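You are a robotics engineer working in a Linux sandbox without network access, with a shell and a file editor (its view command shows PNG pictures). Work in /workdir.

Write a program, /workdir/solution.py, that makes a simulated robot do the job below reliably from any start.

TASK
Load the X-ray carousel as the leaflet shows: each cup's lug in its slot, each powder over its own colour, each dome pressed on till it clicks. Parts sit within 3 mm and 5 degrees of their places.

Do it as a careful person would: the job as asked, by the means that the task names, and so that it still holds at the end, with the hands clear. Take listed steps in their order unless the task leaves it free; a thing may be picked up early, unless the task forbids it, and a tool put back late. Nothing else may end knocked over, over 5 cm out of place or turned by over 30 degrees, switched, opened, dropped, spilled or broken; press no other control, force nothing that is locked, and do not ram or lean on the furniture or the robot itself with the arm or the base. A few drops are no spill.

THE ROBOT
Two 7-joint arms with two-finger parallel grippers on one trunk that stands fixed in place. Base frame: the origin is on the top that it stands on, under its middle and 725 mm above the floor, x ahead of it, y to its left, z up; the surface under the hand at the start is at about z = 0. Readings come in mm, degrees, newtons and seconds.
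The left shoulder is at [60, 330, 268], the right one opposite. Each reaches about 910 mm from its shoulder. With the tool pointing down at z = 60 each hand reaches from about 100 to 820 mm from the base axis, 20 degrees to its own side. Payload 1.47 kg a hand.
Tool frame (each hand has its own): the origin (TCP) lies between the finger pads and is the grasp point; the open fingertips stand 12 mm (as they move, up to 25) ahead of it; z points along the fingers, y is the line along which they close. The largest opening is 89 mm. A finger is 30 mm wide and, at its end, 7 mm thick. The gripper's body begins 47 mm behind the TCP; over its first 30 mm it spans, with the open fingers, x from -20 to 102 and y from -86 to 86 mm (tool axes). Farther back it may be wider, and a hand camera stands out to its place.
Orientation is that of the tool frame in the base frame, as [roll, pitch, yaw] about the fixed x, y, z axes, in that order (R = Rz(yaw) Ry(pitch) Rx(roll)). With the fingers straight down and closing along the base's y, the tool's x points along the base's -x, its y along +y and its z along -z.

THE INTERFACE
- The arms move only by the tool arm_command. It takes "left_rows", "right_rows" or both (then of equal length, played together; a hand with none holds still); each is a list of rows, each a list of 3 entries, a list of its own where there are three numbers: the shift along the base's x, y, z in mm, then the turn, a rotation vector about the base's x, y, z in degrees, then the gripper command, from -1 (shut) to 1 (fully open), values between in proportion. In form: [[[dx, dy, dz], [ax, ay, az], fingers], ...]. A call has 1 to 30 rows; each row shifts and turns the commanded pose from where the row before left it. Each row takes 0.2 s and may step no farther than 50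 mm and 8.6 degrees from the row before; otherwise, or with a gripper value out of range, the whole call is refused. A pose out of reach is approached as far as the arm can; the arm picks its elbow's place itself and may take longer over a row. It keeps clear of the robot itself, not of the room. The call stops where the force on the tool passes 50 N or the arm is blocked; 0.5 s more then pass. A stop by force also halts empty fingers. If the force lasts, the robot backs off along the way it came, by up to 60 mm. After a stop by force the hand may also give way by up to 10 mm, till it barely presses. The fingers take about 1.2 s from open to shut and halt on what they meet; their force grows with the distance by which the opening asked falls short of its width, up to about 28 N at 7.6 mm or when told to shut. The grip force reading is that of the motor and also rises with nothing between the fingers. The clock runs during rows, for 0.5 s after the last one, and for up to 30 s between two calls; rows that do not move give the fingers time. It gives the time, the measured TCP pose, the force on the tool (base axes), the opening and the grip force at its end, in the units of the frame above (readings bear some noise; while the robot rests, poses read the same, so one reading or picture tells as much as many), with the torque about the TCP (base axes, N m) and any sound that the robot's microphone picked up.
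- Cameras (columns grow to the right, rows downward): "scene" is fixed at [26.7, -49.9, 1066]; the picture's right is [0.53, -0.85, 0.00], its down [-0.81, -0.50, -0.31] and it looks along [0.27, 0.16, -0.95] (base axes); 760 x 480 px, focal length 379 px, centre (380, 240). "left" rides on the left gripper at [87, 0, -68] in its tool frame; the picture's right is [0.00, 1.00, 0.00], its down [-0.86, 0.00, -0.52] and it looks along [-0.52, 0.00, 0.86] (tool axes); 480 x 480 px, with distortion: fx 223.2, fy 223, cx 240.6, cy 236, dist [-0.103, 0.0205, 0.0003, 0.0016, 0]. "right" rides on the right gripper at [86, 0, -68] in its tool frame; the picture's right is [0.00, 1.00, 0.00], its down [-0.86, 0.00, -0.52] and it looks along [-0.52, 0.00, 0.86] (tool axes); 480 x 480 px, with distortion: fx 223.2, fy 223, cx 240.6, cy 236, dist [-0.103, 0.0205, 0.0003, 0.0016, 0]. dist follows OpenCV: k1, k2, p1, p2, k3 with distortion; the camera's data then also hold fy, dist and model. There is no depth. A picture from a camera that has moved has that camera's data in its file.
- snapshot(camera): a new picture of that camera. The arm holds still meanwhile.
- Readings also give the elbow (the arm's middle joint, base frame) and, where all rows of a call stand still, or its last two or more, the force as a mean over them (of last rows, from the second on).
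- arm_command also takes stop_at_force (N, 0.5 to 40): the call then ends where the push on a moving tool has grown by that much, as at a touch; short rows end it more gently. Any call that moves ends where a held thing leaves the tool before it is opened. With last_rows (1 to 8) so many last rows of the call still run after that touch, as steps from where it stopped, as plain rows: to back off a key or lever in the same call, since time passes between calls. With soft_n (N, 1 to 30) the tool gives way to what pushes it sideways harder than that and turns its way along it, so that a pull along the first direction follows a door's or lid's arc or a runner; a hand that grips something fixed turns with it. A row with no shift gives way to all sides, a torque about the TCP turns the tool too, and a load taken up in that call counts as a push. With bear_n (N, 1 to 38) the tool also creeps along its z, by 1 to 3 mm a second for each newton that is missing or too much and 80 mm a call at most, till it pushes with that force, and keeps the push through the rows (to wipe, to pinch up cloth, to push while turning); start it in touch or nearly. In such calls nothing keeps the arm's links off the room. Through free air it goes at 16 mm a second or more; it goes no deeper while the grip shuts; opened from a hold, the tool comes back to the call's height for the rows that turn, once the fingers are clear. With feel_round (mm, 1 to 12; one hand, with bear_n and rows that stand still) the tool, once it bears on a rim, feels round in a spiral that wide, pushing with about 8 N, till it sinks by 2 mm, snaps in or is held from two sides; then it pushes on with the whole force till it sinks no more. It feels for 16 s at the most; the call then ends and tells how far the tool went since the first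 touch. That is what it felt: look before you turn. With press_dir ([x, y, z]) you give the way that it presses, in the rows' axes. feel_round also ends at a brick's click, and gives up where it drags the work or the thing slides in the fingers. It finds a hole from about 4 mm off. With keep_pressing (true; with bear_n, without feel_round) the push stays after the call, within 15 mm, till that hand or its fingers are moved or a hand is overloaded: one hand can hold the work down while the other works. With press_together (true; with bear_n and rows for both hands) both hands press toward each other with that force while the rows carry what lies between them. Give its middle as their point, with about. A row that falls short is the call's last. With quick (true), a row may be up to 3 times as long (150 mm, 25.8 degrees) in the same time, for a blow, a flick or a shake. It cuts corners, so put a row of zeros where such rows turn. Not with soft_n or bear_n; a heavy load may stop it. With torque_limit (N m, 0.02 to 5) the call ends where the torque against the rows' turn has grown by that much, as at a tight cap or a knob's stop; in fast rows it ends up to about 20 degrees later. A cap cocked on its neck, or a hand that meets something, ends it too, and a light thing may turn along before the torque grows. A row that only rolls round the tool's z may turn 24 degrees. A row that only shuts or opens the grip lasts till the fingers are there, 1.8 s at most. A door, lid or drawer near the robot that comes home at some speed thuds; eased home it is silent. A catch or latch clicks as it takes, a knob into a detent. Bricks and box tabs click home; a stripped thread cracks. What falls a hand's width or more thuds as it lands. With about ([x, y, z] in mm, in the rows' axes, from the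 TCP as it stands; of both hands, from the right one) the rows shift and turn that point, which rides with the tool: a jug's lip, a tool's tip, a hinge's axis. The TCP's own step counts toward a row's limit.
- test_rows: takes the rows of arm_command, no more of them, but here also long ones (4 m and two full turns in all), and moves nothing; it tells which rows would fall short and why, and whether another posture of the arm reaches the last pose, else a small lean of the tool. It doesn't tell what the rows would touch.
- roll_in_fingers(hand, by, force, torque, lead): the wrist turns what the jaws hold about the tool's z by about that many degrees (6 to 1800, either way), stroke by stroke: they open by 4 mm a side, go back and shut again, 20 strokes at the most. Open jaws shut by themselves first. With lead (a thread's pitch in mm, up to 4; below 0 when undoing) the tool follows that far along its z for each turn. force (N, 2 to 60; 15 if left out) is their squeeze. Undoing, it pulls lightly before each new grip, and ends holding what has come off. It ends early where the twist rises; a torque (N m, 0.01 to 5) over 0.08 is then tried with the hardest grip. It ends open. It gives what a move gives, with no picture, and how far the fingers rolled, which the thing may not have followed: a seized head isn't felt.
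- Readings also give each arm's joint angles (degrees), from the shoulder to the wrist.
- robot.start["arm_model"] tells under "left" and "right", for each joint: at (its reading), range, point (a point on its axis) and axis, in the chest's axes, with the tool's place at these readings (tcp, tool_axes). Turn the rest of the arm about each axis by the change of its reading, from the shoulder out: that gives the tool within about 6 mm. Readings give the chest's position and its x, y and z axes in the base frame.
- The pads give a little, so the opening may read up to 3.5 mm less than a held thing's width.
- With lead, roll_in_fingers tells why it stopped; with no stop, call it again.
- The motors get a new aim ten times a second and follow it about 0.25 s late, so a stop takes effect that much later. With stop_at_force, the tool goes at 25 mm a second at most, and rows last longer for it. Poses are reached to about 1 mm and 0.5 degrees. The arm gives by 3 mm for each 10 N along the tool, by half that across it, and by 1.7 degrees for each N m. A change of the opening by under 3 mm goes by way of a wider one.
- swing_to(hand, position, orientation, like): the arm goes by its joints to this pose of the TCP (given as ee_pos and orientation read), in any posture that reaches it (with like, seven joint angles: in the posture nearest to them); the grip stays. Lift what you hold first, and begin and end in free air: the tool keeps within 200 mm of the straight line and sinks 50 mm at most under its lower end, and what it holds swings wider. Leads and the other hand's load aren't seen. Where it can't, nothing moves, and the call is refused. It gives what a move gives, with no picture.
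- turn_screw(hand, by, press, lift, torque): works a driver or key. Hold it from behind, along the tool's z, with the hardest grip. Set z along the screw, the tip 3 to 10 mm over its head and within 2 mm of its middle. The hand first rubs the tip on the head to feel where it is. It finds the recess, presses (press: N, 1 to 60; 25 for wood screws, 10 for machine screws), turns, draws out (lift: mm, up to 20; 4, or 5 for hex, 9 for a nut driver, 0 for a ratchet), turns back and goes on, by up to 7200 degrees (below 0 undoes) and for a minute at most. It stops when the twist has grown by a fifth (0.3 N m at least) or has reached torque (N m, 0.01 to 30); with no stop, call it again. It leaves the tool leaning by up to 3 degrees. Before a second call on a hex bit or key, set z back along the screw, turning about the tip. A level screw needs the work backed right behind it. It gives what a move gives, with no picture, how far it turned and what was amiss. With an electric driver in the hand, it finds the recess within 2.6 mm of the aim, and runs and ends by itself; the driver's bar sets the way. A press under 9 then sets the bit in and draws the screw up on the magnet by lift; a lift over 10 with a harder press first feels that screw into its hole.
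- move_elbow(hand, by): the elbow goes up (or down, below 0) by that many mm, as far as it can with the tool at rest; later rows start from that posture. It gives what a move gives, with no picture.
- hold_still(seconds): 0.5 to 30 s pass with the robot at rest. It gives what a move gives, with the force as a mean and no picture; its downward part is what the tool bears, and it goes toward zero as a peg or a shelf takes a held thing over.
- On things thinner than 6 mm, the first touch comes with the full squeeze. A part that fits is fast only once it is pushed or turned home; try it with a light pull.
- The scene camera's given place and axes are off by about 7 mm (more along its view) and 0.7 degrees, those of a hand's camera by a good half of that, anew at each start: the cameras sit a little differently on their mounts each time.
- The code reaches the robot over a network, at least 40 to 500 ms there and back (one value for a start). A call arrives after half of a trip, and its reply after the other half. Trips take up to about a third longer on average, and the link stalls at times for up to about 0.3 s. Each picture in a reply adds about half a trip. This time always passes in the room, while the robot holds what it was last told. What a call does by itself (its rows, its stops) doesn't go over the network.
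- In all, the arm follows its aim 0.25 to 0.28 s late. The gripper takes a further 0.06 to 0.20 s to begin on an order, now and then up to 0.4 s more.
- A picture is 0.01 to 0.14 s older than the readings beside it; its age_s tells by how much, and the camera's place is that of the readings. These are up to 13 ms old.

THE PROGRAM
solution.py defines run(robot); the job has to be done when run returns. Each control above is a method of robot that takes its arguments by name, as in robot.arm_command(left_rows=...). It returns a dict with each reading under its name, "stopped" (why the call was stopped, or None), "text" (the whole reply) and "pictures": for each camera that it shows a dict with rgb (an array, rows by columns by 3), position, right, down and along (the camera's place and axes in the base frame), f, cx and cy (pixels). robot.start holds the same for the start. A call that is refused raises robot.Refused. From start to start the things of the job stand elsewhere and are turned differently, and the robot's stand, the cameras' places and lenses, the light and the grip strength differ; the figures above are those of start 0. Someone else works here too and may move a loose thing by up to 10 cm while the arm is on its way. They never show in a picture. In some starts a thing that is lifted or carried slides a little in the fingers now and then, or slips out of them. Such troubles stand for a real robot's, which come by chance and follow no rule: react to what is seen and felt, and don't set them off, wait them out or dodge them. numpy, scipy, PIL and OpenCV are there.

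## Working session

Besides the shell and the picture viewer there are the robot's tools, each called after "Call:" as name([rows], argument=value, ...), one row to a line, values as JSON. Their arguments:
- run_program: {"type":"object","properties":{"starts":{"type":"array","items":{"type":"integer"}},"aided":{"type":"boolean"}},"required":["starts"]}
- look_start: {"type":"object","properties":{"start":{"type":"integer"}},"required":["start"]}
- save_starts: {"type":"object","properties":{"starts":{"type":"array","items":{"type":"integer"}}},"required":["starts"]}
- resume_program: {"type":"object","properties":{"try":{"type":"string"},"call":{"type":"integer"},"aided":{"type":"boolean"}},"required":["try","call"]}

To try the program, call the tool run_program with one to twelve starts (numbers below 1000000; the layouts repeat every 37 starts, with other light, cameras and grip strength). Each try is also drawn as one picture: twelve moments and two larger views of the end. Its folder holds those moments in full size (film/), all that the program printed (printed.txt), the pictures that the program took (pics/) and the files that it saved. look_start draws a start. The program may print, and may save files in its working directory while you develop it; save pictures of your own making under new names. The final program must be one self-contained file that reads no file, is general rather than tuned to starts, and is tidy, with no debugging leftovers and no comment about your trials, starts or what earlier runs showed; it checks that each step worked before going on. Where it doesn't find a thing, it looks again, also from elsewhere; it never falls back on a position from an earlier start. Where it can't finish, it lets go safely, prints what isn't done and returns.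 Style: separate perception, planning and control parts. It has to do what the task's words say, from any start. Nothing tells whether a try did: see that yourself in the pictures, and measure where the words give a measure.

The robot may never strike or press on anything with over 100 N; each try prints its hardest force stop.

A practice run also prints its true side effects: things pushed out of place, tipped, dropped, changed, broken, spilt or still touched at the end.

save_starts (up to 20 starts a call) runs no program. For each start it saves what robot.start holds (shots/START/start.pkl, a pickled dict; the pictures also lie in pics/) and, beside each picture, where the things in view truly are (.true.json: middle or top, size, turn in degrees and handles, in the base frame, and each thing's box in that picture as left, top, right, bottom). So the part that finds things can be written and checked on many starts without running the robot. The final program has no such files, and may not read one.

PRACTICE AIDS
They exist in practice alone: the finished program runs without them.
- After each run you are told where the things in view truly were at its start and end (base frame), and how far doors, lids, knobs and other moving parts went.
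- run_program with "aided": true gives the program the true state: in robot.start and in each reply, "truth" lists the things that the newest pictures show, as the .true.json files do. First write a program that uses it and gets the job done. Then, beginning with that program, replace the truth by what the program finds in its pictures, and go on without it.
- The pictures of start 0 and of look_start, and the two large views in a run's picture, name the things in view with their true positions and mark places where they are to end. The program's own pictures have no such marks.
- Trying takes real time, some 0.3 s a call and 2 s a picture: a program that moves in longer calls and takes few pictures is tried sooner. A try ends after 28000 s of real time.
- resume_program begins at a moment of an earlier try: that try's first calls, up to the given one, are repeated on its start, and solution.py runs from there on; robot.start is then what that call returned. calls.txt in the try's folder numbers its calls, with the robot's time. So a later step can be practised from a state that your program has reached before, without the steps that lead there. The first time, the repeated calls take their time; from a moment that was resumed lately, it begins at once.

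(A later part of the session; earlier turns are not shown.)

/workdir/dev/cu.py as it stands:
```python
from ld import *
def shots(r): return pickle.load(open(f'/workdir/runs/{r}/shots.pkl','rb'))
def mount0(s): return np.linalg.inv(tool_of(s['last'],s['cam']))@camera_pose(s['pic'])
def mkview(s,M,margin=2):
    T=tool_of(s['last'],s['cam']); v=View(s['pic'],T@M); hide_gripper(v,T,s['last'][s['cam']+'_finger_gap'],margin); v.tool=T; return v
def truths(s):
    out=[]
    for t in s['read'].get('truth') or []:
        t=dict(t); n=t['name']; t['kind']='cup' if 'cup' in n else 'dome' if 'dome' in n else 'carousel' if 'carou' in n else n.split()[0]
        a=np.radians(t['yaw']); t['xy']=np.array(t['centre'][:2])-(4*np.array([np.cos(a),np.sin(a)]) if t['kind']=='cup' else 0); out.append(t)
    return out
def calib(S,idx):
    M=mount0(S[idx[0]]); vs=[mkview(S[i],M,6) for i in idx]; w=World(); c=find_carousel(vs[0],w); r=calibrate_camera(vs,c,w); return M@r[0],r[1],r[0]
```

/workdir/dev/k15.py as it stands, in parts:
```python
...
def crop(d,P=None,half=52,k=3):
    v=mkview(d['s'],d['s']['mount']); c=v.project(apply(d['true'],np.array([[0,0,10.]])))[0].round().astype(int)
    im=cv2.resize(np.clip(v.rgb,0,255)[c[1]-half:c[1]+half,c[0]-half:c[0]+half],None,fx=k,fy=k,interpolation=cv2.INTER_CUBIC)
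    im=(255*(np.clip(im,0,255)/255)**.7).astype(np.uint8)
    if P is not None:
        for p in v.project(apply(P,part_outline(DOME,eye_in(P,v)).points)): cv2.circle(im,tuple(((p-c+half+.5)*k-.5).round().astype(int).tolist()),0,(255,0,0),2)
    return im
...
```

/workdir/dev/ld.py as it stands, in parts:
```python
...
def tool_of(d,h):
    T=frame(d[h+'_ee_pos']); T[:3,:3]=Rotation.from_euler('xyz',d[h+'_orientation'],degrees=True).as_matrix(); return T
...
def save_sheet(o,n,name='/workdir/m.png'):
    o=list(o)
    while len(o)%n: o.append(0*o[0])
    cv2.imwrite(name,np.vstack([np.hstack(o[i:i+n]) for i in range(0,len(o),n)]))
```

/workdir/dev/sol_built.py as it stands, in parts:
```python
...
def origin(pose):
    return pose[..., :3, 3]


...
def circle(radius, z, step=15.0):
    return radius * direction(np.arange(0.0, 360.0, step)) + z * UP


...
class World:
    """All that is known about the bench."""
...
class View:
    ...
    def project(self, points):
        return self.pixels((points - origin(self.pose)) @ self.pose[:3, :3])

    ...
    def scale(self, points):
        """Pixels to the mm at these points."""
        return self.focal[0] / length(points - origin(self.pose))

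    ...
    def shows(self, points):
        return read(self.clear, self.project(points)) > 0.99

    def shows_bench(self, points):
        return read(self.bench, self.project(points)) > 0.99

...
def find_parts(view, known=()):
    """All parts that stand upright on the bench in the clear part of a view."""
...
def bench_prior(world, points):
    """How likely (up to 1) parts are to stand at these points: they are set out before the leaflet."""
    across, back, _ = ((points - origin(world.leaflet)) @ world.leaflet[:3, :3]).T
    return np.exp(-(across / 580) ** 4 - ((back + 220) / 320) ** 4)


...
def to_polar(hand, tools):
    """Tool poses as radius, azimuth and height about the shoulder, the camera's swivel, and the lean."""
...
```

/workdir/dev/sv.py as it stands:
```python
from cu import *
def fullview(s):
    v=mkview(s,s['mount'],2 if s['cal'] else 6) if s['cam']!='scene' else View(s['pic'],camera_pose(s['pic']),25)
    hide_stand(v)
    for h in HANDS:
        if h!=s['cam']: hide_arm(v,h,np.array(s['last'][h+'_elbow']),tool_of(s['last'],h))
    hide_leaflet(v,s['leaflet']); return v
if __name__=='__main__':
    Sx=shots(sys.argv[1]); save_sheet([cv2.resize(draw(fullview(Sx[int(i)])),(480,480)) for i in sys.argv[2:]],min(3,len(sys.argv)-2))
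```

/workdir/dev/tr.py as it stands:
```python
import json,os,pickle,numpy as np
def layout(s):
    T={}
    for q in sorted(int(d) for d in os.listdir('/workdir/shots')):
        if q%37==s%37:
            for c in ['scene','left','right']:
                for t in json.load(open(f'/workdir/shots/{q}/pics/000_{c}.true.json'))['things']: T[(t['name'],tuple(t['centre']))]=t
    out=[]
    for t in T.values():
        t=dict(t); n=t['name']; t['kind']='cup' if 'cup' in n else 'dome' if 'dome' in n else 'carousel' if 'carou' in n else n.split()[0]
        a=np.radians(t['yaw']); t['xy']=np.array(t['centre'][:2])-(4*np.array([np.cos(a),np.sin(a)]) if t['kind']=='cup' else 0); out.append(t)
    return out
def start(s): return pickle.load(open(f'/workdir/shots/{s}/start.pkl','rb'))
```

Call:
run_program(starts=[211,212,223,224,225,226,228,230,232,246,252,254], aided=true)

```text
start 211: the program ran to its end; ended at 545 s after 298 calls; force stops 0; side effects: none; picture: runs/024_start211/film.png
truly, at the start (base frame, mm): sample carousel middle [239.0, -269.0, 19.0], turned 101.0 degrees; sample cup middle [227.0, -77.0, 11.0], turned -74.0 degrees; blue powder sample middle [191.0, -506.0, 7.0], turned 156.0 degrees; sample cup middle [470.0, 96.0, 11.0], turned 87.0 degrees; red powder sample middle [59.0, -712.0, 7.0], turned 68.0 degrees; sample cup middle [101.0, 167.0, 11.0], turned 155.0 degrees; green powder sample middle [346.0, -487.0, 7.0], turned 70.0 degrees; sample cup middle [80.0, -138.0, 11.0], turned -94.0 degrees; yellow powder sample middle [74.0, -582.0, 7.0], turned 147.0 degrees; sample dome middle [156.0, -40.0, 12.0], turned 79.0 degrees; sample dome middle [298.0, -76.0, 12.0], turned -8.0 degrees; sample dome middle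 [255.0, -565.0, 12.0], turned -157.0 degrees; sample dome middle [275.0, -444.0, 12.0], turned -10.0 degrees; leaflet middle [485.0, -295.0, 133.0], turned -89.0 degrees; box of nitrile gloves middle [600.0, 180.0, 33.0], turned -86.0 degrees
truly, at the end (base frame, mm): sample carousel middle [238.0, -269.0, 19.0], turned 101.0 degrees; sample cup middle [286.0, -301.0, 23.0], turned -34.0 degrees; blue powder sample middle [208.0, -313.0, 36.0], turned 154.0 degrees; sample cup middle [206.0, -316.0, 23.0], turned -124.0 degrees; red powder sample middle [195.0, -239.0, 36.0], turned 114.0 degrees; sample cup middle [192.0, -237.0, 23.0], turned 146.0 degrees; green powder sample middle [268.0, -225.0, 36.0], turned 85.0 degrees; sample cup middle [270.0, -223.0, 23.0], turned 55.0 degrees; yellow powder sample middle [283.0, -299.0, 36.0], turned 142.0 degrees; sample dome middle [195.0, -239.0, 40.0], turned 85.0 degrees; sample dome middle [268.0, -226.0, 40.0], turned -13.0 degrees; sample dome middle [208.0, -313.0, 40.0], turned -163.0 degrees; sample dome middle [283.0, -298.0, 40.0], turned -13.0 degrees; box of nitrile gloves middle [600.0, 180.0, 33.0], turned -86.0 degrees
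The carousel is loaded.

start 212: the program ran to its end; ended at 392 s after 262 calls; force stops 0; side effects: none; picture: runs/024_start212/film.png
truly, at the start (base frame, mm): sample carousel middle [275.0, -341.0, 19.0], turned 60.0 degrees; sample cup middle [403.0, -86.0, 11.0], turned 58.0 degrees; blue powder sample middle [349.0, -502.0, 7.0], turned -161.0 degrees; sample cup middle [221.0, 128.0, 11.0], turned 49.0 degrees; red powder sample middle [76.0, -623.0, 7.0], turned -111.0 degrees; sample cup middle [268.0, -53.0, 11.0], turned -82.0 degrees; green powder sample middle [247.0, -149.0, 7.0], turned -163.0 degrees; sample cup middle [188.0, 44.0, 11.0], turned 7.0 degrees; yellow powder sample middle [115.0, -253.0, 7.0], turned 37.0 degrees; sample dome middle [452.0, 82.0, 12.0], turned 179.0 degrees; sample dome middle [274.0, 218.0, 12.0], turned 179.0 degrees; sample dome middle [334.0, -711.0, 12.0], turned -128.0 degrees; sample dome middle [326.0, -578.0, 12.0], turned -68.0 degrees; leaflet middle [555.0, -331.0, 133.0], turned -92.0 degrees; box of nitrile gloves middle [650.0, 230.0, 33.0], turned -86.0 degrees
truly, at the end (base frame, mm): sample carousel middle [275.0, -341.0, 19.0], turned 60.0 degrees; sample cup middle [330.0, -326.0, 23.0], turned 14.0 degrees; blue powder sample middle [224.0, -355.0, 36.0], turned -136.0 degrees; sample cup middle [260.0, -286.0, 23.0], turned 105.0 degrees; red powder sample middle [261.0, -290.0, 36.0], turned -87.0 degrees; sample cup middle [289.0, -396.0, 23.0], turned -75.0 degrees; green powder sample middle [326.0, -328.0, 36.0], turned -149.0 degrees; sample cup middle [220.0, -355.0, 23.0], turned -166.0 degrees; yellow powder sample middle [288.0, -392.0, 36.0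], turned 32.0 degrees; sample dome middle [261.0, -290.0, 40.0], turned 84.0 degrees; sample dome middle [223.0, -355.0, 40.0], turned -156.0 degrees; sample dome middle [326.0, -327.0, 40.0], turned -124.0 degrees; sample dome middle [288.0, -392.0, 40.0], turned -83.0 degrees; box of nitrile gloves middle [650.0, 230.0, 33.0], turned -86.0 degrees
Setback: the right hand did not get hold of the cup.
The carousel is loaded.

start 223: the program ran to its end; ended at 577 s after 289 calls; force stops 0; side effects: none; picture: runs/024_start223/film.png
truly, at the start (base frame, mm): sample carousel middle [242.0, 100.0, 19.0], turned 59.0 degrees; sample cup middle [67.0, 223.0, 11.0], turned 35.0 degrees; blue powder sample middle [264.0, -120.0, 7.0], turned 128.0 degrees; sample cup middle [357.0, 344.0, 11.0], turned -125.0 degrees; red powder sample middle [327.0, -189.0, 7.0], turned 123.0 degrees; sample cup middle [439.0, 244.0, 11.0], turned 14.0 degrees; green powder sample middle [95.0, -167.0, 7.0], turned -109.0 degrees; sample cup middle [454.0, 595.0, 11.0], turned 142.0 degrees; yellow powder sample middle [418.0, -49.0, 7.0], turned 162.0 degrees; sample dome middle [485.0, 451.0, 12.0], turned 157.0 degrees; sample dome middle [291.0, 505.0, 12.0], turned -78.0 degrees; sample dome middle [247.0, -253.0, 12.0], turned -113.0 degrees; sample dome middle [549.0, -281.0, 12.0], turned 152.0 degrees; leaflet middle [597.0, 86.0, 133.0], turned -94.0 degrees
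truly, at the end (base frame, mm): sample carousel middle [242.0, 100.0, 19.0], turned 59.0 degrees; sample cup middle [188.0, 86.0, 23.0], turned -166.0 degrees; blue powder sample middle [191.0, 88.0, 36.0], turned 127.0 degrees; sample cup middle [256.0, 44.0, 23.0], turned -76.0 degrees; red powder sample middle [229.0, 151.0, 36.0], turned 127.0 degrees; sample cup middle [297.0, 114.0, 23.0], turned 14.0 degrees; green powder sample middle [293.0, 113.0, 36.0], turned -116.0 degrees; sample cup middle [228.0, 155.0, 23.0], turned 104.0 degrees; yellow powder sample middle [255.0, 48.0, 36.0], turned 166.0 degrees; sample dome middle [191.0, 87.0, 40.0], turned 151.0 degrees; sample dome middle [229.0, 151.0, 40.0], turned -84.0 degrees; sample dome middle [255.0, 48.0, 40.0], turned -99.0 degrees; sample dome middle [294.0, 113.0, 40.0], turned 176.0 degrees
Setback: a cup is not where it was seen.
Setback: a cup is not where it was seen.
Setback: the left hand did not get hold of the blue powder.
The carousel is loaded.

start 224: the program ran to its end; ended at 563 s after 293 calls; force stops 0; side effects: none; picture: runs/024_start224/film.png
truly, at the start (base frame, mm): sample carousel middle [304.0, -71.0, 19.0], turned -79.0 degrees; sample cup middle [105.0, -171.0, 11.0], turned 88.0 degrees; blue powder sample middle [361.0, -306.0, 7.0], turned -167.0 degrees; sample cup middle [183.0, 415.0, 11.0], turned -167.0 degrees; red powder sample middle [242.0, -409.0, 7.0], turned -93.0 degrees; sample cup middle [189.0, 297.0, 11.0], turned 166.0 degrees; green powder sample middle [256.0, -338.0, 7.0], turned -25.0 degrees; sample cup middle [230.0, 85.0, 11.0], turned 64.0 degrees; yellow powder sample middle [78.0, -37.0, 7.0], turned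 -7.0 degrees; sample dome middle [338.0, 217.0, 12.0], turned -88.0 degrees; sample dome middle [519.0, 263.0, 12.0], turned 27.0 degrees; sample dome middle [340.0, -388.0, 12.0], turned -163.0 degrees; sample dome middle [245.0, -230.0, 12.0], turned -125.0 degrees; leaflet middle [583.0, -92.0, 133.0], turned -85.0 degrees
truly, at the end (base frame, mm): sample carousel middle [304.0, -71.0, 19.0], turned -79.0 degrees; sample cup middle [257.0, -40.0, 23.0], turned 145.0 degrees; blue powder sample middle [333.0, -27.0, 36.0], turned -161.0 degrees; sample cup middle [351.0, -103.0, 23.0], turned -33.0 degrees; red powder sample middle [348.0, -100.0, 36.0], turned -97.0 degrees; sample cup middle [272.0, -118.0, 23.0], turned -124.0 degrees; green powder sample middle [274.0, -115.0, 36.0], turned -20.0 degrees; sample cup middle [335.0, -24.0, 23.0], turned 56.0 degrees; yellow powder sample middle [260.0, -42.0, 36.0], turned 9.0 degrees; sample dome middle [333.0, -28.0, 40.0], turned -82.0 degrees; sample dome middle [260.0, -42.0, 40.0], turned 12.0 degrees; sample dome middle [274.0, -115.0, 40.0], turned -156.0 degrees; sample dome middle [347.0, -101.0, 40.0], turned -129.0 degrees; box of nitrile gloves middle [650.0, 430.0, 33.0], turned -86.0 degrees
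Setback: a cup is not where it was seen.
Setback: the right hand did not get hold of the cup.
Setback: stopped in row 10 (right hand): the held thing left the tool.
Setback: a yellow powder is not where it was seen.
The carousel is loaded.

start 225: the program ran to its end; ended at 434 s after 278 calls; force stops 0; side effects: none; picture: runs/024_start225/film.png
truly, at the start (base frame, mm): sample carousel middle [269.0, -117.0, 19.0], turned -91.0 degrees; sample cup middle [124.0, 19.0, 11.0], turned -93.0 degrees; blue powder sample middle [388.0, -346.0, 7.0], turned 64.0 degrees; sample cup middle [94.0, 111.0, 11.0], turned 107.0 degrees; sample cup middle [225.0, 61.0, 11.0], turned 118.0 degrees; green powder sample middle [299.0, -401.0, 7.0], turned 122.0 degrees; sample cup middle [375.0, 176.0, 11.0], turned 37.0 degrees; yellow powder sample middle [268.0, -546.0, 7.0], turned 17.0 degrees; sample dome middle [455.0, 346.0, 12.0], turned 107.0 degrees; sample dome middle [353.0, 322.0, 12.0], turned 170.0 degrees; sample dome middle [187.0, -293.0, 12.0], turned -101.0 degrees; sample dome middle [467.0, -183.0, 12.0], turned 180.0 degrees; leaflet middle [628.0, -31.0, 133.0], turned -87.0 degrees
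truly, at the end (base frame, mm): sample carousel middle [269.0, -117.0, 19.0], turned -91.0 degrees; sample cup middle [228.0, -157.0, 23.0], turned -137.0 degrees; blue powder sample middle [306.0, -80.0, 36.0], turned 78.0 degrees; sample cup middle [229.0, -76.0, 23.0], turned 136.0 degrees; red powder sample middle [305.0, -156.0, 36.0], turned -6.0 degrees; sample cup middle [309.0, -78.0, 23.0], turned 45.0 degrees; green powder sample middle [231.0, -155.0, 36.0], turned 136.0 degrees; sample cup middle [308.0, -158.0, 23.0], turned -46.0 degrees; yellow powder sample middle [232.0, -79.0, 36.0], turned 34.0 degrees; sample dome middle [306.0, -80.0, 40.0], turned 111.0 degrees; sample dome middle [232.0, -79.0, 40.0], turned 164.0 degrees; sample dome middle [231.0, -155.0, 40.0], turned -98.0 degrees; sample dome middle [305.0, -156.0, 40.0], turned -176.0 degrees
Setback: a cup is not where it was seen.
The carousel is loaded.

start 226: the program ran to its end; ended at 516 s after 314 calls; force stops 0; side effects: none; picture: runs/024_start226/film.png
truly, at the start (base frame, mm): sample carousel middle [468.0, -240.0, 19.0], turned -144.0 degrees; sample cup middle [299.0, -160.0, 11.0], turned 6.0 degrees; blue powder sample middle [637.0, -409.0, 7.0], turned 45.0 degrees; sample cup middle [231.0, -203.0, 11.0], turned -54.0 degrees; red powder sample middle [584.0, -431.0, 7.0], turned 46.0 degrees; sample cup middle [116.0, 221.0, 11.0], turned 49.0 degrees; green powder sample middle [360.0, -533.0, 7.0], turned 69.0 degrees; yellow powder sample middle [569.0, -339.0, 7.0], turned -121.0 degrees; sample dome middle [252.0, 20.0, 12.0], turned -17.0 degrees; sample dome middle [235.0, -98.0, 12.0], turned -75.0 degrees; sample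 dome middle [612.0, -535.0, 12.0], turned 6.0 degrees; sample dome middle [365.0, -428.0, 12.0], turned 179.0 degrees; leaflet middle [594.0, 0.0, 133.0], turned -44.0 degrees
truly, at the end (base frame, mm): sample carousel middle [468.0, -240.0, 19.0], turned -144.0 degrees; sample cup middle [476.0, -185.0, 23.0], turned 80.0 degrees; blue powder sample middle [520.0, -249.0, 36.0], turned 46.0 degrees; sample cup middle [523.0, -249.0, 23.0], turned -9.0 degrees; red powder sample middle [460.0, -293.0, 36.0], turned 36.0 degrees; sample cup middle [459.0, -296.0, 23.0], turned -100.0 degrees; green powder sample middle [415.0, -232.0, 36.0], turned 70.0 degrees; sample cup middle [412.0, -232.0, 23.0], turned 171.0 degrees; yellow powder sample middle [475.0, -188.0, 36.0], turned -129.0 degrees; sample dome middle [476.0, -189.0, 40.0], turned -16.0 degrees; sample dome middle [415.0, -232.0, 40.0], turned -85.0 degrees; sample dome middle [519.0, -249.0, 40.0], turned 7.0 degrees; sample dome middle [459.0, -293.0, 40.0], turned -171.0 degrees; box of nitrile gloves middle [297.0, 410.0, 33.0], turned -41.0 degrees
Setback: a cup is not where it was seen.
Setback: a cup is not where it was seen.
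Setback: stopped in row 9 (right hand): the held thing left the tool.
The carousel is loaded.

start 228: the program ran to its end; ended at 601 s after 378 calls; force stops 0; side effects: none; picture: runs/024_start228/film.png
truly, at the start (base frame, mm): sample carousel middle [338.0, 237.0, 19.0], turned -102.0 degrees; sample cup middle [305.0, 442.0, 11.0], turned -4.0 degrees; blue powder sample middle [161.0, 326.0, 7.0], turned 89.0 degrees; sample cup middle [503.0, 475.0, 11.0], turned -58.0 degrees; red powder sample middle [97.0, -16.0, 7.0], turned -162.0 degrees; sample cup middle [394.0, 396.0, 11.0], turned -24.0 degrees; green powder sample middle [147.0, 169.0, 7.0], turned 65.0 degrees; sample cup middle [280.0, 545.0, 11.0], turned -103.0 degrees; yellow powder sample middle [336.0, 38.0, 7.0], turned 36.0 degrees; sample dome middle [209.0, 417.0, 12.0], turned -58.0 degrees; sample dome middle [338.0, 685.0, 12.0], turned -3.0 degrees; sample dome middle [442.0, -80.0, 12.0], turned -128.0 degrees; sample dome middle [267.0, -145.0, 12.0], turned 179.0 degrees; leaflet middle [591.0, 190.0, 133.0], turned -97.0 degrees
truly, at the end (base frame, mm): sample carousel middle [333.0, 232.0, 19.0], turned -104.0 degrees; sample cup middle [381.0, 261.0, 23.0], turned 30.0 degrees; blue powder sample middle [378.0, 260.0, 36.0], turned 89.0 degrees; sample cup middle [285.0, 204.0, 23.0], turned -150.0 degrees; red powder sample middle [359.0, 187.0, 36.0], turned -144.0 degrees; sample cup middle [361.0, 183.0, 23.0], turned -59.0 degrees; green powder sample middle [288.0, 205.0, 36.0], turned 67.0 degrees; sample cup middle [303.0, 281.0, 23.0], turned 121.0 degrees; yellow powder sample middle [305.0, 278.0, 36.0], turned 17.0 degrees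; sample dome middle [305.0, 278.0, 40.0], turned -66.0 degrees; sample dome middle [378.0, 259.0, 40.0], turned -12.0 degrees; sample dome middle [359.0, 187.0, 40.0], turned -137.0 degrees; sample dome middle [288.0, 206.0, 40.0], turned 174.0 degrees
Setback: the red powder slipped.
Setback: stopped in row 13 (left hand): the held thing left the tool.
The carousel is loaded.

start 230: the program ran to its end; ended at 401 s after 261 calls; force stops 0; side effects: none; picture: runs/024_start230/film.png
truly, at the start (base frame, mm): sample carousel middle [384.0, -230.0, 19.0], turned 178.0 degrees; sample cup middle [137.0, -130.0, 11.0], turned 44.0 degrees; blue powder sample middle [338.0, -61.0, 7.0], turned 1.0 degrees; sample cup middle [353.0, 176.0, 11.0], turned -65.0 degrees; red powder sample middle [156.0, -476.0, 7.0], turned 83.0 degrees; sample cup middle [357.0, 309.0, 11.0], turned 160.0 degrees; green powder sample middle [199.0, -243.0, 7.0], turned 100.0 degrees; sample cup middle [102.0, 58.0, 11.0], turned -84.0 degrees; yellow powder sample middle [461.0, -368.0, 7.0], turned 8.0 degrees; sample dome middle [408.0, -56.0, 12.0], turned -151.0 degrees; sample dome middle [140.0, 169.0, 12.0], turned 92.0 degrees; sample dome middle [324.0, -404.0, 12.0], turned -144.0 degrees; sample dome middle [438.0, -507.0, 12.0], turned -69.0 degrees; leaflet middle [600.0, -115.0, 133.0], turned -88.0 degrees
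truly, at the end (base frame, mm): sample carousel middle [384.0, -230.0, 19.0], turned 178.0 degrees; sample cup middle [423.0, -272.0, 23.0], turned -47.0 degrees; blue powder sample middle [421.0, -269.0, 36.0], turned 4.0 degrees; sample cup middle [426.0, -191.0, 23.0], turned 43.0 degrees; red powder sample middle [346.0, -266.0, 36.0], turned 96.0 degrees; sample cup middle [345.0, -188.0, 23.0], turned 133.0 degrees; green powder sample middle [348.0, -191.0, 36.0], turned 104.0 degrees; sample cup middle [343.0, -268.0, 23.0], turned -137.0 degrees; yellow powder sample middle [423.0, -194.0, 36.0], turned 12.0 degrees; sample dome middle [423.0, -194.0, 40.0], turned -148.0 degrees; sample dome middle [348.0, -191.0, 40.0], turned 95.0 degrees; sample dome middle [346.0, -266.0, 40.0], turned -141.0 degrees; sample dome middle [420.0, -269.0, 40.0], turned -75.0 degrees
The carousel is loaded.

start 232: the program ran to its end; ended at 456 s after 283 calls; force stops 0; side effects: none; picture: runs/024_start232/film.png
truly, at the start (base frame, mm): sample carousel middle [276.0, 217.0, 19.0], turned -112.0 degrees; sample cup middle [135.0, 422.0, 11.0], turned -83.0 degrees; blue powder sample middle [284.0, -55.0, 7.0], turned 35.0 degrees; sample cup middle [246.0, 411.0, 11.0], turned 110.0 degrees; red powder sample middle [353.0, 10.0, 7.0], turned -94.0 degrees; sample cup middle [421.0, 662.0, 11.0], turned 93.0 degrees; green powder sample middle [101.0, 118.0, 7.0], turned 35.0 degrees; sample cup middle [404.0, 391.0, 11.0], turned 179.0 degrees; yellow powder sample middle [480.0, -103.0, 7.0], turned 93.0 degrees; sample dome middle [235.0, 722.0, 12.0], turned 63.0 degrees; sample dome middle [239.0, 516.0, 12.0], turned 90.0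 degrees; sample dome middle [317.0, -189.0, 12.0], turned 5.0 degrees; sample dome middle [205.0, -125.0, 12.0], turned 67.0 degrees; leaflet middle [623.0, 229.0, 133.0], turned -73.0 degrees
truly, at the end (base frame, mm): sample carousel middle [276.0, 217.0, 19.0], turned -111.0 degrees; sample cup middle [253.0, 269.0, 23.0], turned 114.0 degrees; blue powder sample middle [325.0, 238.0, 36.0], turned 29.0 degrees; sample cup middle [299.0, 165.0, 23.0], turned -65.0 degrees; red powder sample middle [298.0, 168.0, 36.0], turned -100.0 degrees; sample cup middle [329.0, 239.0, 23.0], turned 24.0 degrees; green powder sample middle [228.0, 196.0, 36.0], turned 39.0 degrees; sample cup middle [224.0, 194.0, 23.0], turned -156.0 degrees; yellow powder sample middle [254.0, 265.0, 36.0], turned 96.0 degrees; sample dome middle [255.0, 265.0, 40.0], turned 65.0 degrees; sample dome middle [325.0, 238.0, 40.0], turned 83.0 degrees; sample dome middle [228.0, 196.0, 40.0], turned -72.0 degrees; sample dome middle [298.0, 168.0, 40.0], turned 71.0 degrees
Setback: the left hand did not get hold of the cup.
Setback: a cup is not where it was seen.
Setback: stopped in row 4 (left hand): the held thing left the tool.
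The carousel is loaded.

start 246: the program ran to its end; ended at 428 s after 262 calls; force stops 0; side effects: none; picture: runs/024_start246/film.png
truly, at the start (base frame, mm): sample carousel middle [269.0, 257.0, 19.0], turned -90.0 degrees; sample cup middle [53.0, 450.0, 11.0], turned 1.0 degrees; blue powder sample middle [332.0, 120.0, 7.0], turned -8.0 degrees; sample cup middle [110.0, 626.0, 11.0], turned 89.0 degrees; red powder sample middle [259.0, 43.0, 7.0], turned 89.0 degrees; sample cup middle [349.0, 421.0, 11.0], turned -23.0 degrees; green powder sample middle [298.0, -44.0, 7.0], turned -21.0 degrees; sample cup middle [291.0, 502.0, 11.0], turned 155.0 degrees; yellow powder sample middle [364.0, -66.0, 7.0], turned -139.0 degrees; sample dome middle [211.0, 401.0, 12.0], turned 96.0 degrees; sample dome middle [413.0, 573.0, 12.0], turned -159.0 degrees; sample dome middle [441.0, -135.0, 12.0], turned -174.0 degrees; sample dome middle [239.0, -156.0, 12.0], turned -56.0 degrees; leaflet middle [550.0, 227.0, 133.0], turned -84.0 degrees
truly, at the end (base frame, mm): sample carousel middle [269.0, 257.0, 19.0], turned -90.0 degrees; sample cup middle [229.0, 217.0, 23.0], turned -136.0 degrees; blue powder sample middle [307.0, 296.0, 36.0], turned -3.0 degrees; sample cup middle [309.0, 298.0, 23.0], turned 44.0 degrees; red powder sample middle [307.0, 220.0, 36.0], turned 93.0 degrees; sample cup middle [309.0, 218.0, 23.0], turned -45.0 degrees; green powder sample middle [232.0, 220.0, 36.0], turned -14.0 degrees; sample cup middle [228.0, 297.0, 23.0], turned 135.0 degrees; yellow powder sample middle [231.0, 295.0, 36.0], turned -135.0 degrees; sample dome middle [231.0, 295.0, 40.0], turned 92.0 degrees; sample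 dome middle [306.0, 296.0, 40.0], turned -163.0 degrees; sample dome middle [306.0, 221.0, 40.0], turned -180.0 degrees; sample dome middle [232.0, 220.0, 40.0], turned -70.0 degrees
Setback: a cup is not where it was seen.
The carousel is loaded.

start 252: the program ran to its end; ended at 486 s after 310 calls; force stops 0; side effects: none; picture: runs/024_start252/film.png
truly, at the start (base frame, mm): sample carousel middle [243.0, 224.0, 19.0], turned 50.0 degrees; sample cup middle [491.0, 387.0, 11.0], turned -11.0 degrees; sample cup middle [387.0, 352.0, 11.0], turned 133.0 degrees; red powder sample middle [104.0, -62.0, 7.0], turned 79.0 degrees; sample cup middle [711.0, 271.0, 11.0], turned 21.0 degrees; green powder sample middle [155.0, -136.0, 7.0], turned -12.0 degrees; sample cup middle [287.0, 458.0, 11.0], turned 109.0 degrees; yellow powder sample middle [43.0, 155.0, 7.0], turned -33.0 degrees; sample dome middle [513.0, 264.0, 12.0], turned -109.0 degrees; sample dome middle [447.0, 462.0, 12.0], turned 100.0 degrees; sample dome middle [198.0, -30.0, 12.0], turned -117.0 degrees; sample dome middle [292.0, 76.0, 12.0], turned -156.0 degrees; leaflet middle [520.0, 54.0, 133.0], turned -139.0 degrees
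truly, at the end (base frame, mm): sample carousel middle [243.0, 224.0, 19.0], turned 50.0 degrees; sample cup middle [247.0, 167.0, 23.0], turned -85.0 degrees; blue powder sample middle [-72.0, -81.0, 7.0], turned -78.0 degrees; sample cup middle [238.0, 280.0, 23.0], turned 95.0 degrees; red powder sample middle [239.0, 276.0, 36.0], turned 114.0 degrees; sample cup middle [186.0, 219.0, 23.0], turned -176.0 degrees; green powder sample middle [295.0, 228.0, 36.0], turned -8.0 degrees; sample cup middle [299.0, 229.0, 23.0], turned 5.0 degrees; yellow powder sample middle [246.0, 170.0, 36.0], turned -19.0 degrees; sample dome middle [513.0, 264.0, 12.0], turned -109.0 degrees; sample dome middle [447.0, 462.0, 12.0], turned 100.0 degrees; sample dome middle [198.0, -30.0, 12.0], turned -117.0 degrees; sample dome middle [292.0, 76.0, 12.0], turned -156.0 degrees
Setback: there is no room to put the cup down.
Stopping: not every powder could be put in its place.
Not done: the dome at red, the powder at blue, the dome at blue, the dome at yellow, the dome at green.

start 254: the program ran to its end; ended at 451 s after 234 calls; force stops 0; side effects: none; picture: runs/024_start254/film.png
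truly, at the start (base frame, mm): sample carousel middle [365.0, 186.0, 19.0], turned 138.0 degrees; sample cup middle [511.0, 323.0, 11.0], turned 80.0 degrees; blue powder sample middle [181.0, 125.0, 7.0], turned -107.0 degrees; sample cup middle [235.0, 335.0, 11.0], turned 180.0 degrees; red powder sample middle [275.0, -121.0, 7.0], turned 157.0 degrees; sample cup middle [660.0, 339.0, 11.0], turned 47.0 degrees; green powder sample middle [97.0, 229.0, 7.0], turned -170.0 degrees; sample cup middle [364.0, 457.0, 11.0], turned 76.0 degrees; yellow powder sample middle [131.0, -98.0, 7.0], turned -149.0 degrees; sample dome middle [521.0, 562.0, 12.0], turned 13.0 degrees; sample dome middle [333.0, 349.0, 12.0], turned 53.0 degrees; sample dome middle [155.0, 273.0, 12.0], turned 154.0 degrees; sample dome middle [136.0, 70.0, 12.0], turned 105.0 degrees; leaflet middle [516.0, -1.0, 133.0], turned -141.0 degrees
truly, at the end (base frame, mm): sample carousel middle [365.0, 186.0, 19.0], turned 138.0 degrees; sample cup middle [421.0, 189.0, 23.0], turned 2.0 degrees; blue powder sample middle [368.0, 132.0, 36.0], turned -92.0 degrees; sample cup middle [309.0, 183.0, 23.0], turned -177.0 degrees; red powder sample middle [312.0, 183.0, 36.0], turned -168.0 degrees; sample cup middle [368.0, 129.0, 23.0], turned -87.0 degrees; green powder sample middle [363.0, 239.0, 36.0], turned -157.0 degrees; sample cup middle [362.0, 243.0, 23.0], turned 93.0 degrees; yellow powder sample middle [417.0, 189.0, 36.0], turned -135.0 degrees; sample dome middle [417.0, 189.0, 40.0], turned 6.0 degrees; sample dome middle [362.0, 239.0, 40.0], turned 56.0 degrees; sample dome middle [368.0, 132.0, 40.0], turned -143.0 degrees; sample dome middle [312.0, 183.0, 40.0],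 turned 99.0 degrees; leaflet middle [516.0, -1.0, 133.0], turned -141.0 degrees
Setback: a cup is not where it was seen.
The carousel is loaded.
```

```bash
cd /workdir; L=runs/024_start252/log.txt; grep -n "reach_for\|SETBACK\|^rest\|^recover\|search ->\|^examine\|LYING\|survey" $L | cut -c1-260; cd dev; python3 -c "
from ld import *
for t in layout(30): print(t['kind'],t['xy'],t['yaw'])"
```

```text
1:  survey -> [457.2 119.4   0. ] yaw -139.3 tilt 0.0d[449,461]e15s9 d[509,258]e19s8 c[287,454]e15s7L c[391,345]e16s6L c[490,386]e16s4L d[288,74]e15s9 yp[52,167]e36s4 d[198,-34]e39s3 rp[114,-47]e40s3 c[708,276]e29s2L
2:reach_for =========== left cup [286.9 454.1   0. ] yaw 109.2 tilt 0.0 real 16 | d[449,461]e15s9 d[509,258]e19s8 c[287,454]e15s7L c[391,345]e16s6L c[490,386]e16s4L d[288,74]e15s9 yp[52,167]e36s4 d[198,-34]e39s3 rp[114,-47]e40s3 c[708,276]e29s2L
18:  reach_for -> green cost 19 [288.3 454.3   0. ] yaw 109.2 tilt 0.0 tool [259.9  28.6  31.3  70.7  -0. ] | TRUE sample cup err [-0.  0.  0.] yaw 109.0 tilt 0
36:reach_for =========== left cup [485.5 388.2   0. ] yaw -13.4 tilt 0.0 real 67 | d[446,461]e2s9 d[509,258]e19s8 c[390,347]e1s7L c[486,388]e4s7L d[292,77]e2s9 yp[33,148]e18s7 d[197,-25]e31s3 rp[114,-47]e40s3 c[708,276]e29s2L
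42:  reach_for -> yellow cost 17 [486.6 387.7   0. ] yaw -12.0 tilt 0.0 tool [430.5   7.7  31.3 -19.7  -0. ] | TRUE sample cup err [-0.5 -0.   0. ] yaw -11.0 tilt 0
80:reach_for =========== left cup [390.1 346.9   0. ] yaw 129.9 tilt 0.0 real 100 | d[446,461]e2s9 d[513,263]e1s8 c[390,347]e1s7L d[291,76]e1s9 yp[67,144]e3s7 d[197,-25]e31s3 rp[114,-47]e40s3 c[708,276]e29s2L
88:  reach_for -> red cost 57 [389.8 348.5   0. ] yaw 132.6 tilt 0.0 tool [329.6   3.3  33.9 139.2 -12. ] | TRUE sample cup err [ 0.1 -0.5  0. ] yaw 133.0 tilt 0
107:reach_for =========== left cup [708.3 275.9   0. ] yaw 19.1 tilt 0.0 real 125 | d[447,461]e2s9 d[513,263]e1s8 d[291,76]e1s9 yp[42,156]e4s7 d[197,-25]e31s3 rp[114,-47]e40s3 c[708,276]e29s2L
113:  reach_for -> RELAY cost 149 [706.9 269.7   0. ] yaw 20.5 tilt 0.0 tool [649.7  -5.3  31.3 105.8  -0. ] | TRUE sample cup err [-0.3  0.1  0. ] yaw 21.0 tilt 0
119:rest left
129:reach_for =========== left cup [549.4 375.6   0. ] yaw 0.2 tilt 0.0 real 153 | d[447,462]e1s9 d[530,267]e2s8 d[291,76]e1s9 yp[42,156]e4s7 d[197,-25]e31s3 rp[114,-47]e40s3 bp[850,279]e2s2 c[549,376]e5s7
135:  reach_for -> blue cost 86 [549.5 375.6   0. ] yaw 0.7 tilt 0.0 tool [492.6   5.3  33.9  -4.6 -12. ] | TRUE sample cup err [ 0.5 -0.3  0. ] yaw 1.0 tilt 0
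142:SETBACK in seat there is no room to put the cup down
143:recover left
144:rest left
155:reach_for =========== left cup [524.9 375.5   0. ] yaw 0.4 tilt 0.0 real 176 | d[447,462]e1s9 d[513,264]e2s9 d[291,76]e1s9 yp[42,156]e4s7 d[197,-25]e31s3 rp[114,-47]e40s3 bp[850,279]e2s2 c[525,375]e1s8L
161:  reach_for -> blue cost 85 [524.4 375.2   0. ] yaw 0.4 tilt 0.0 tool [467.6   5.6  33.9  -5.2 -12. ] | TRUE sample cup err [-0.6 -0.7  0. ] yaw 1.0 tilt 0
187:reach_for =========== left yellow powder [ 42.3 155.9   0. ] yaw 0.0 tilt 0.0 real 205 | d[447,462]e1s9 d[513,264]e2s9 d[291,76]e1s9 yp[42,156]e4s7 d[197,-25]e31s3 rp[114,-47]e40s3 bp[850,279]e2s2
195:  reach_for -> yellow cost 51 [ 42.8 155.1   0. ] yaw 0.0 tilt 0.0 tool [175.2 -95.5  33.9 -44.5  12. ] | TRUE yellow powder sample err [-0.2  0.1  0. ] yaw -33.0 tilt 0
213:reach_for =========== left red powder [114.1 -46.8   0. ] yaw 0.0 tilt 0.0 real 227 | d[431,437]e16s9 d[513,264]e2s9 d[291,76]e1s9 d[197,-25]e31s3 rp[114,-47]e40s3 bp[850,279]e2s2
219:  reach_for -> red cost 76 [104.3 -62.5   0. ] yaw 0.0 tilt 0.0 tool [394.6 -83.6  32.7  33.6   6. ] | TRUE red powder sample err [ 0.3 -0.5  0. ] yaw 79.0 tilt 0
237:reach_for =========== left green powder [ 154.6 -136.5    0. ] yaw 0.0 tilt 0.0 real 248 | d[431,437]e16s9 d[513,264]e2s9 d[291,76]e1s9 d[200,-31]e1s7 bp[850,279]e2s2 gp[155,-136]e1s8
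243:  reach_for -> green cost 59 [ 155.2 -136.3    0. ] yaw 0.0 tilt 0.0 tool [475.9 -78.5  31.3  48.5  -0. ] | TRUE green powder sample err [ 0.2 -0.3  0. ] yaw -12.0 tilt 0
265:  search -> d[448,461]e11s9 d[513,264]e2s9 d[292,76]e2s9 d[200,-31]e1s8 bp[850,279]e2s2
266:examine left
283:  search -> d[462,457]e8s9 d[513,264]e2s9 d[292,76]e2s9 d[200,-31]e1s8
288:  search -> d[462,457]e8s9 d[513,264]e2s9 d[292,76]e2s9 d[200,-31]e1s8
300:LYING 3 blue powder [241.1 192.7  35.9] yaw 3.1 tilt 33.5 score 0.05 | TRUE yellow powder sample err [-4.9 22.7  6.9] yaw -19.0 tilt 0
305:  search -> d[462,457]e8s9 d[513,264]e2s9 d[291,76]e2s9 d[200,-31]e1s8
310:  search -> d[462,457]e8s9 d[513,264]e2s9 d[291,76]e2s9 d[200,-31]e1s9
315:  search -> d[462,457]e8s9 d[513,264]e2s9 d[291,76]e2s9 d[200,-31]e1s9
320:  search -> d[462,457]e8s9 d[513,264]e2s9 d[291,76]e2s9 d[200,-31]e1s9
325:  search -> d[462,457]e8s9 d[513,264]e2s9 d[291,76]e2s9 d[200,-31]e1s9
336:LYING 3 blue powder [220.6 259.2  34.2] yaw -3.7 tilt 32.2 score 0.07 | TRUE red powder sample err [-18.4 -16.8   5.2] yaw 114.0 tilt 0
341:  search -> d[462,457]e8s9 d[513,264]e2s9 d[291,76]e1s10 d[200,-31]e1s9
347:  search -> d[462,457]e8s9 d[513,264]e2s9 d[291,76]e1s10 d[200,-31]e1s9
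353:  search -> d[462,457]e8s9 d[506,257]e7s9 d[291,76]e1s10 d[200,-31]e1s9
358:  search -> d[462,457]e8s9 d[506,257]e7s9 d[291,76]e1s10 d[200,-31]e1s9
363:  search -> d[462,457]e8s9 d[513,263]e6s9 d[291,76]e1s10 d[200,-31]e1s9
375:LYING 3 blue powder [222.1 254.9  34.3] yaw -7.1 tilt 36.8 score 0.05 | TRUE red powder sample err [-16.9 -21.1   5.3] yaw 114.0 tilt 0
380:  search -> d[462,457]e8s9 d[513,263]e6s9 d[291,77]e2s10 d[199,-22]e4s9
385:  search -> d[462,457]e8s9 d[513,263]e6s9 d[291,77]e2s10 d[198,-31]e5s9
391:  search -> d[462,457]e8s9 d[513,263]e6s9 d[291,77]e2s10 d[197,-31]e6s9
carousel [243. 224.] 50.0
cup [487.07 387.76] -11.0
cup [389.73 349.07] 133.0
red [104. -62.] 79.0
cup [707.27 269.57] 21.0
green [ 155. -136.] -12.0
cup [288.3  454.22] 109.0
yellow [ 43. 155.] -33.0
dome [513. 264.] -109.0
dome [447. 462.] 100.0
dome [198. -30.] -117.0
dome [292.  76.] -156.0
leaflet [520.  54.] -139.0
```

View /workdir/runs/024_start252/film.png

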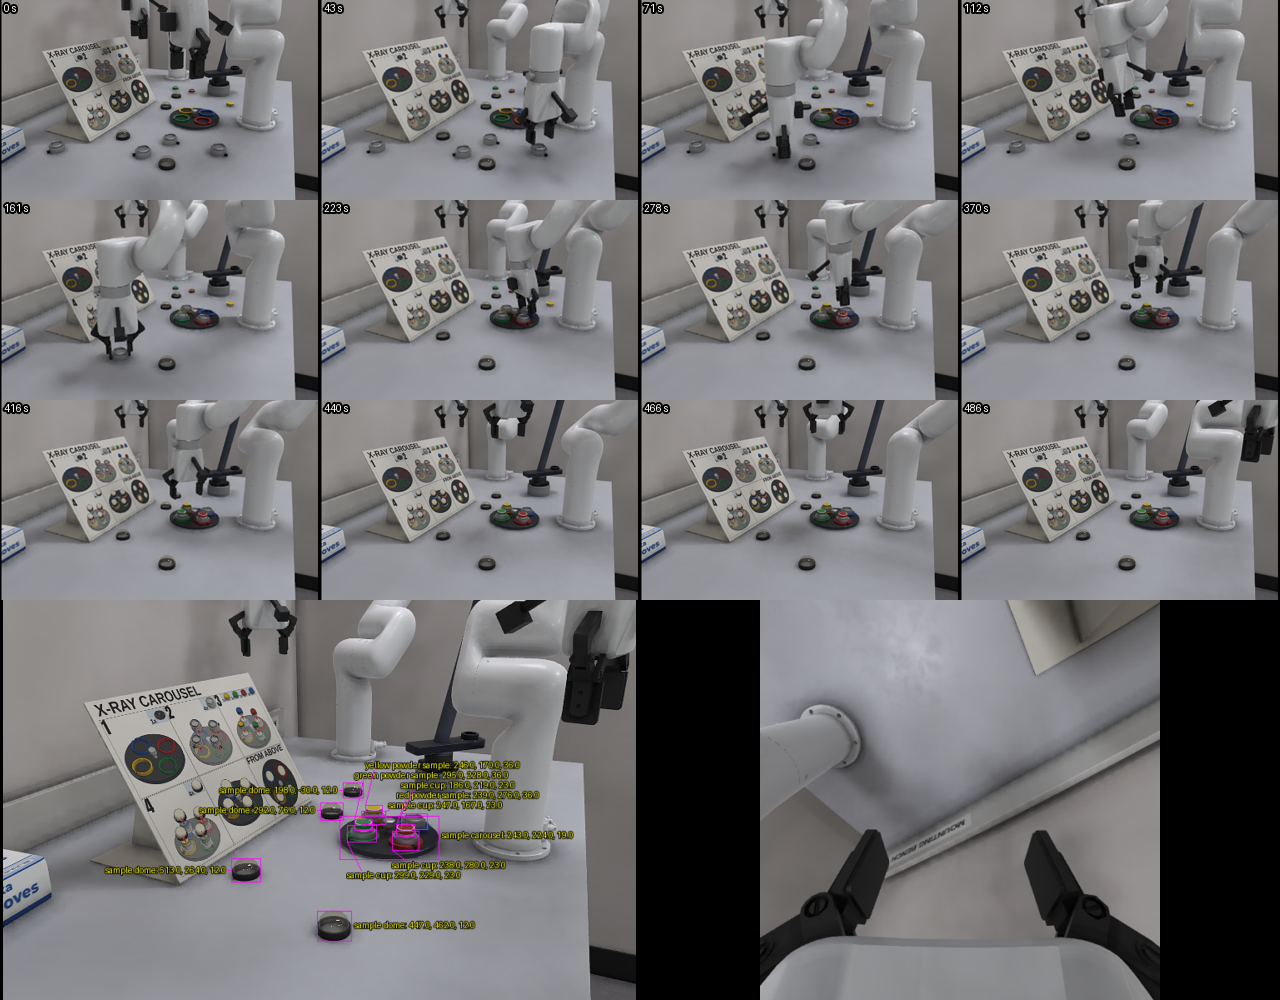

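```bash
cd /workdir/dev && cat > r4.py <<'EOF'
from cu import *
from sv import fullview
Sx=shots('024_start252'); P=np.array([-72.,-81,0]); o=[]
for i,s in enumerate(Sx):
    v=fullview(s); px=v.project(P+[0,0,7])
    w=World(s['leaflet'])
    inside=0<px[0]<v.grey.shape[1] and 0<px[1]<480
    if 'search' in s['tag'] and s['cam']!='scene': print(i,s['cam'],to_polar(s['cam'],tool_of(s['last'],s['cam'])).round(),px.round(),'scale %.2f'%v.scale(P),v.shows_bench(P+circle(15,0)).mean().round(2),v.shows(P+circle(15,13)).mean().round(2),[(str(p),origin(p.pose)[:2].round()) for p in find_parts(v) if p.colour=='blue'])
    if inside and ('search' in s['tag']) and (s['cam']!='scene' or i>len(Sx)-3): o.append(crop(v,px,70,280,[(P+circle(22,0),(0,255,0))],f'{i}'))
print(bench_prior(w,P)); save_sheet(o,5)
EOF
python3 r4.py; ls -d ../runs/*_start{30,67,104,141,178} 2>/dev/null
```

```text
39 left [377. -36. 300.  -3.  -0.] [432. 271.] scale 0.35 0.58 0.67 []
44 left [245. -23. 308. 114.  -0.] [ 92. 298.] scale 0.34 0.0 0.0 []
46 left [272. -30. 341.  89.   0.] [179. 320.] scale 0.33 0.0 0.0 []
51 left [ 288.  -78.  331. -111.    0.] [131.  47.] scale 0.52 0.0 0.0 []
53 left [ 281.  -72.  327. -114.   -0.] [119.  20.] scale 0.51 0.0 0.0 []
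55 left [280. -67. 301. -92.  -0.] [189. -97.] scale 0.54 0.0 0.0 []
57 left [ 268.  -82.  330. -101.   -0.] [134.  55.] scale 0.52 0.0 0.0 []
59 left [ 246.  -58.  308. -101.    0.] [ 133. -186.] scale 0.50 0.0 0.0 []
64 left [256. -33. 170.  87.  -0.] [186. 386.] scale 0.39 0.0 0.0 []
66 left [245. -36. 326. 105.  -0.] [161. 311.] scale 0.35 0.0 0.0 []
68 left [266. -49. 337. 123.  -0.] [145. 285.] scale 0.38 0.0 0.0 []
70 left [251. -46. 320. 106.   0.] [182. 309.] scale 0.37 0.0 0.0 []
72 left [240. -23. 305. 119.  -0.] [ 79. 289.] scale 0.35 0.0 0.0 []
77 left [ 246.  -35.  312. -103.   -0.] [  378. -2151.] scale 0.44 0.0 0.0 []
79 left [ 244.  -68.  316. -110.    0.] [ 99. -19.] scale 0.51 0.0 0.0 []
81 left [270. -90. 304. -97.  -0.] [131.  86.] scale 0.56 0.0 0.0 []
0.48013898359103246
../runs/017_start178
```

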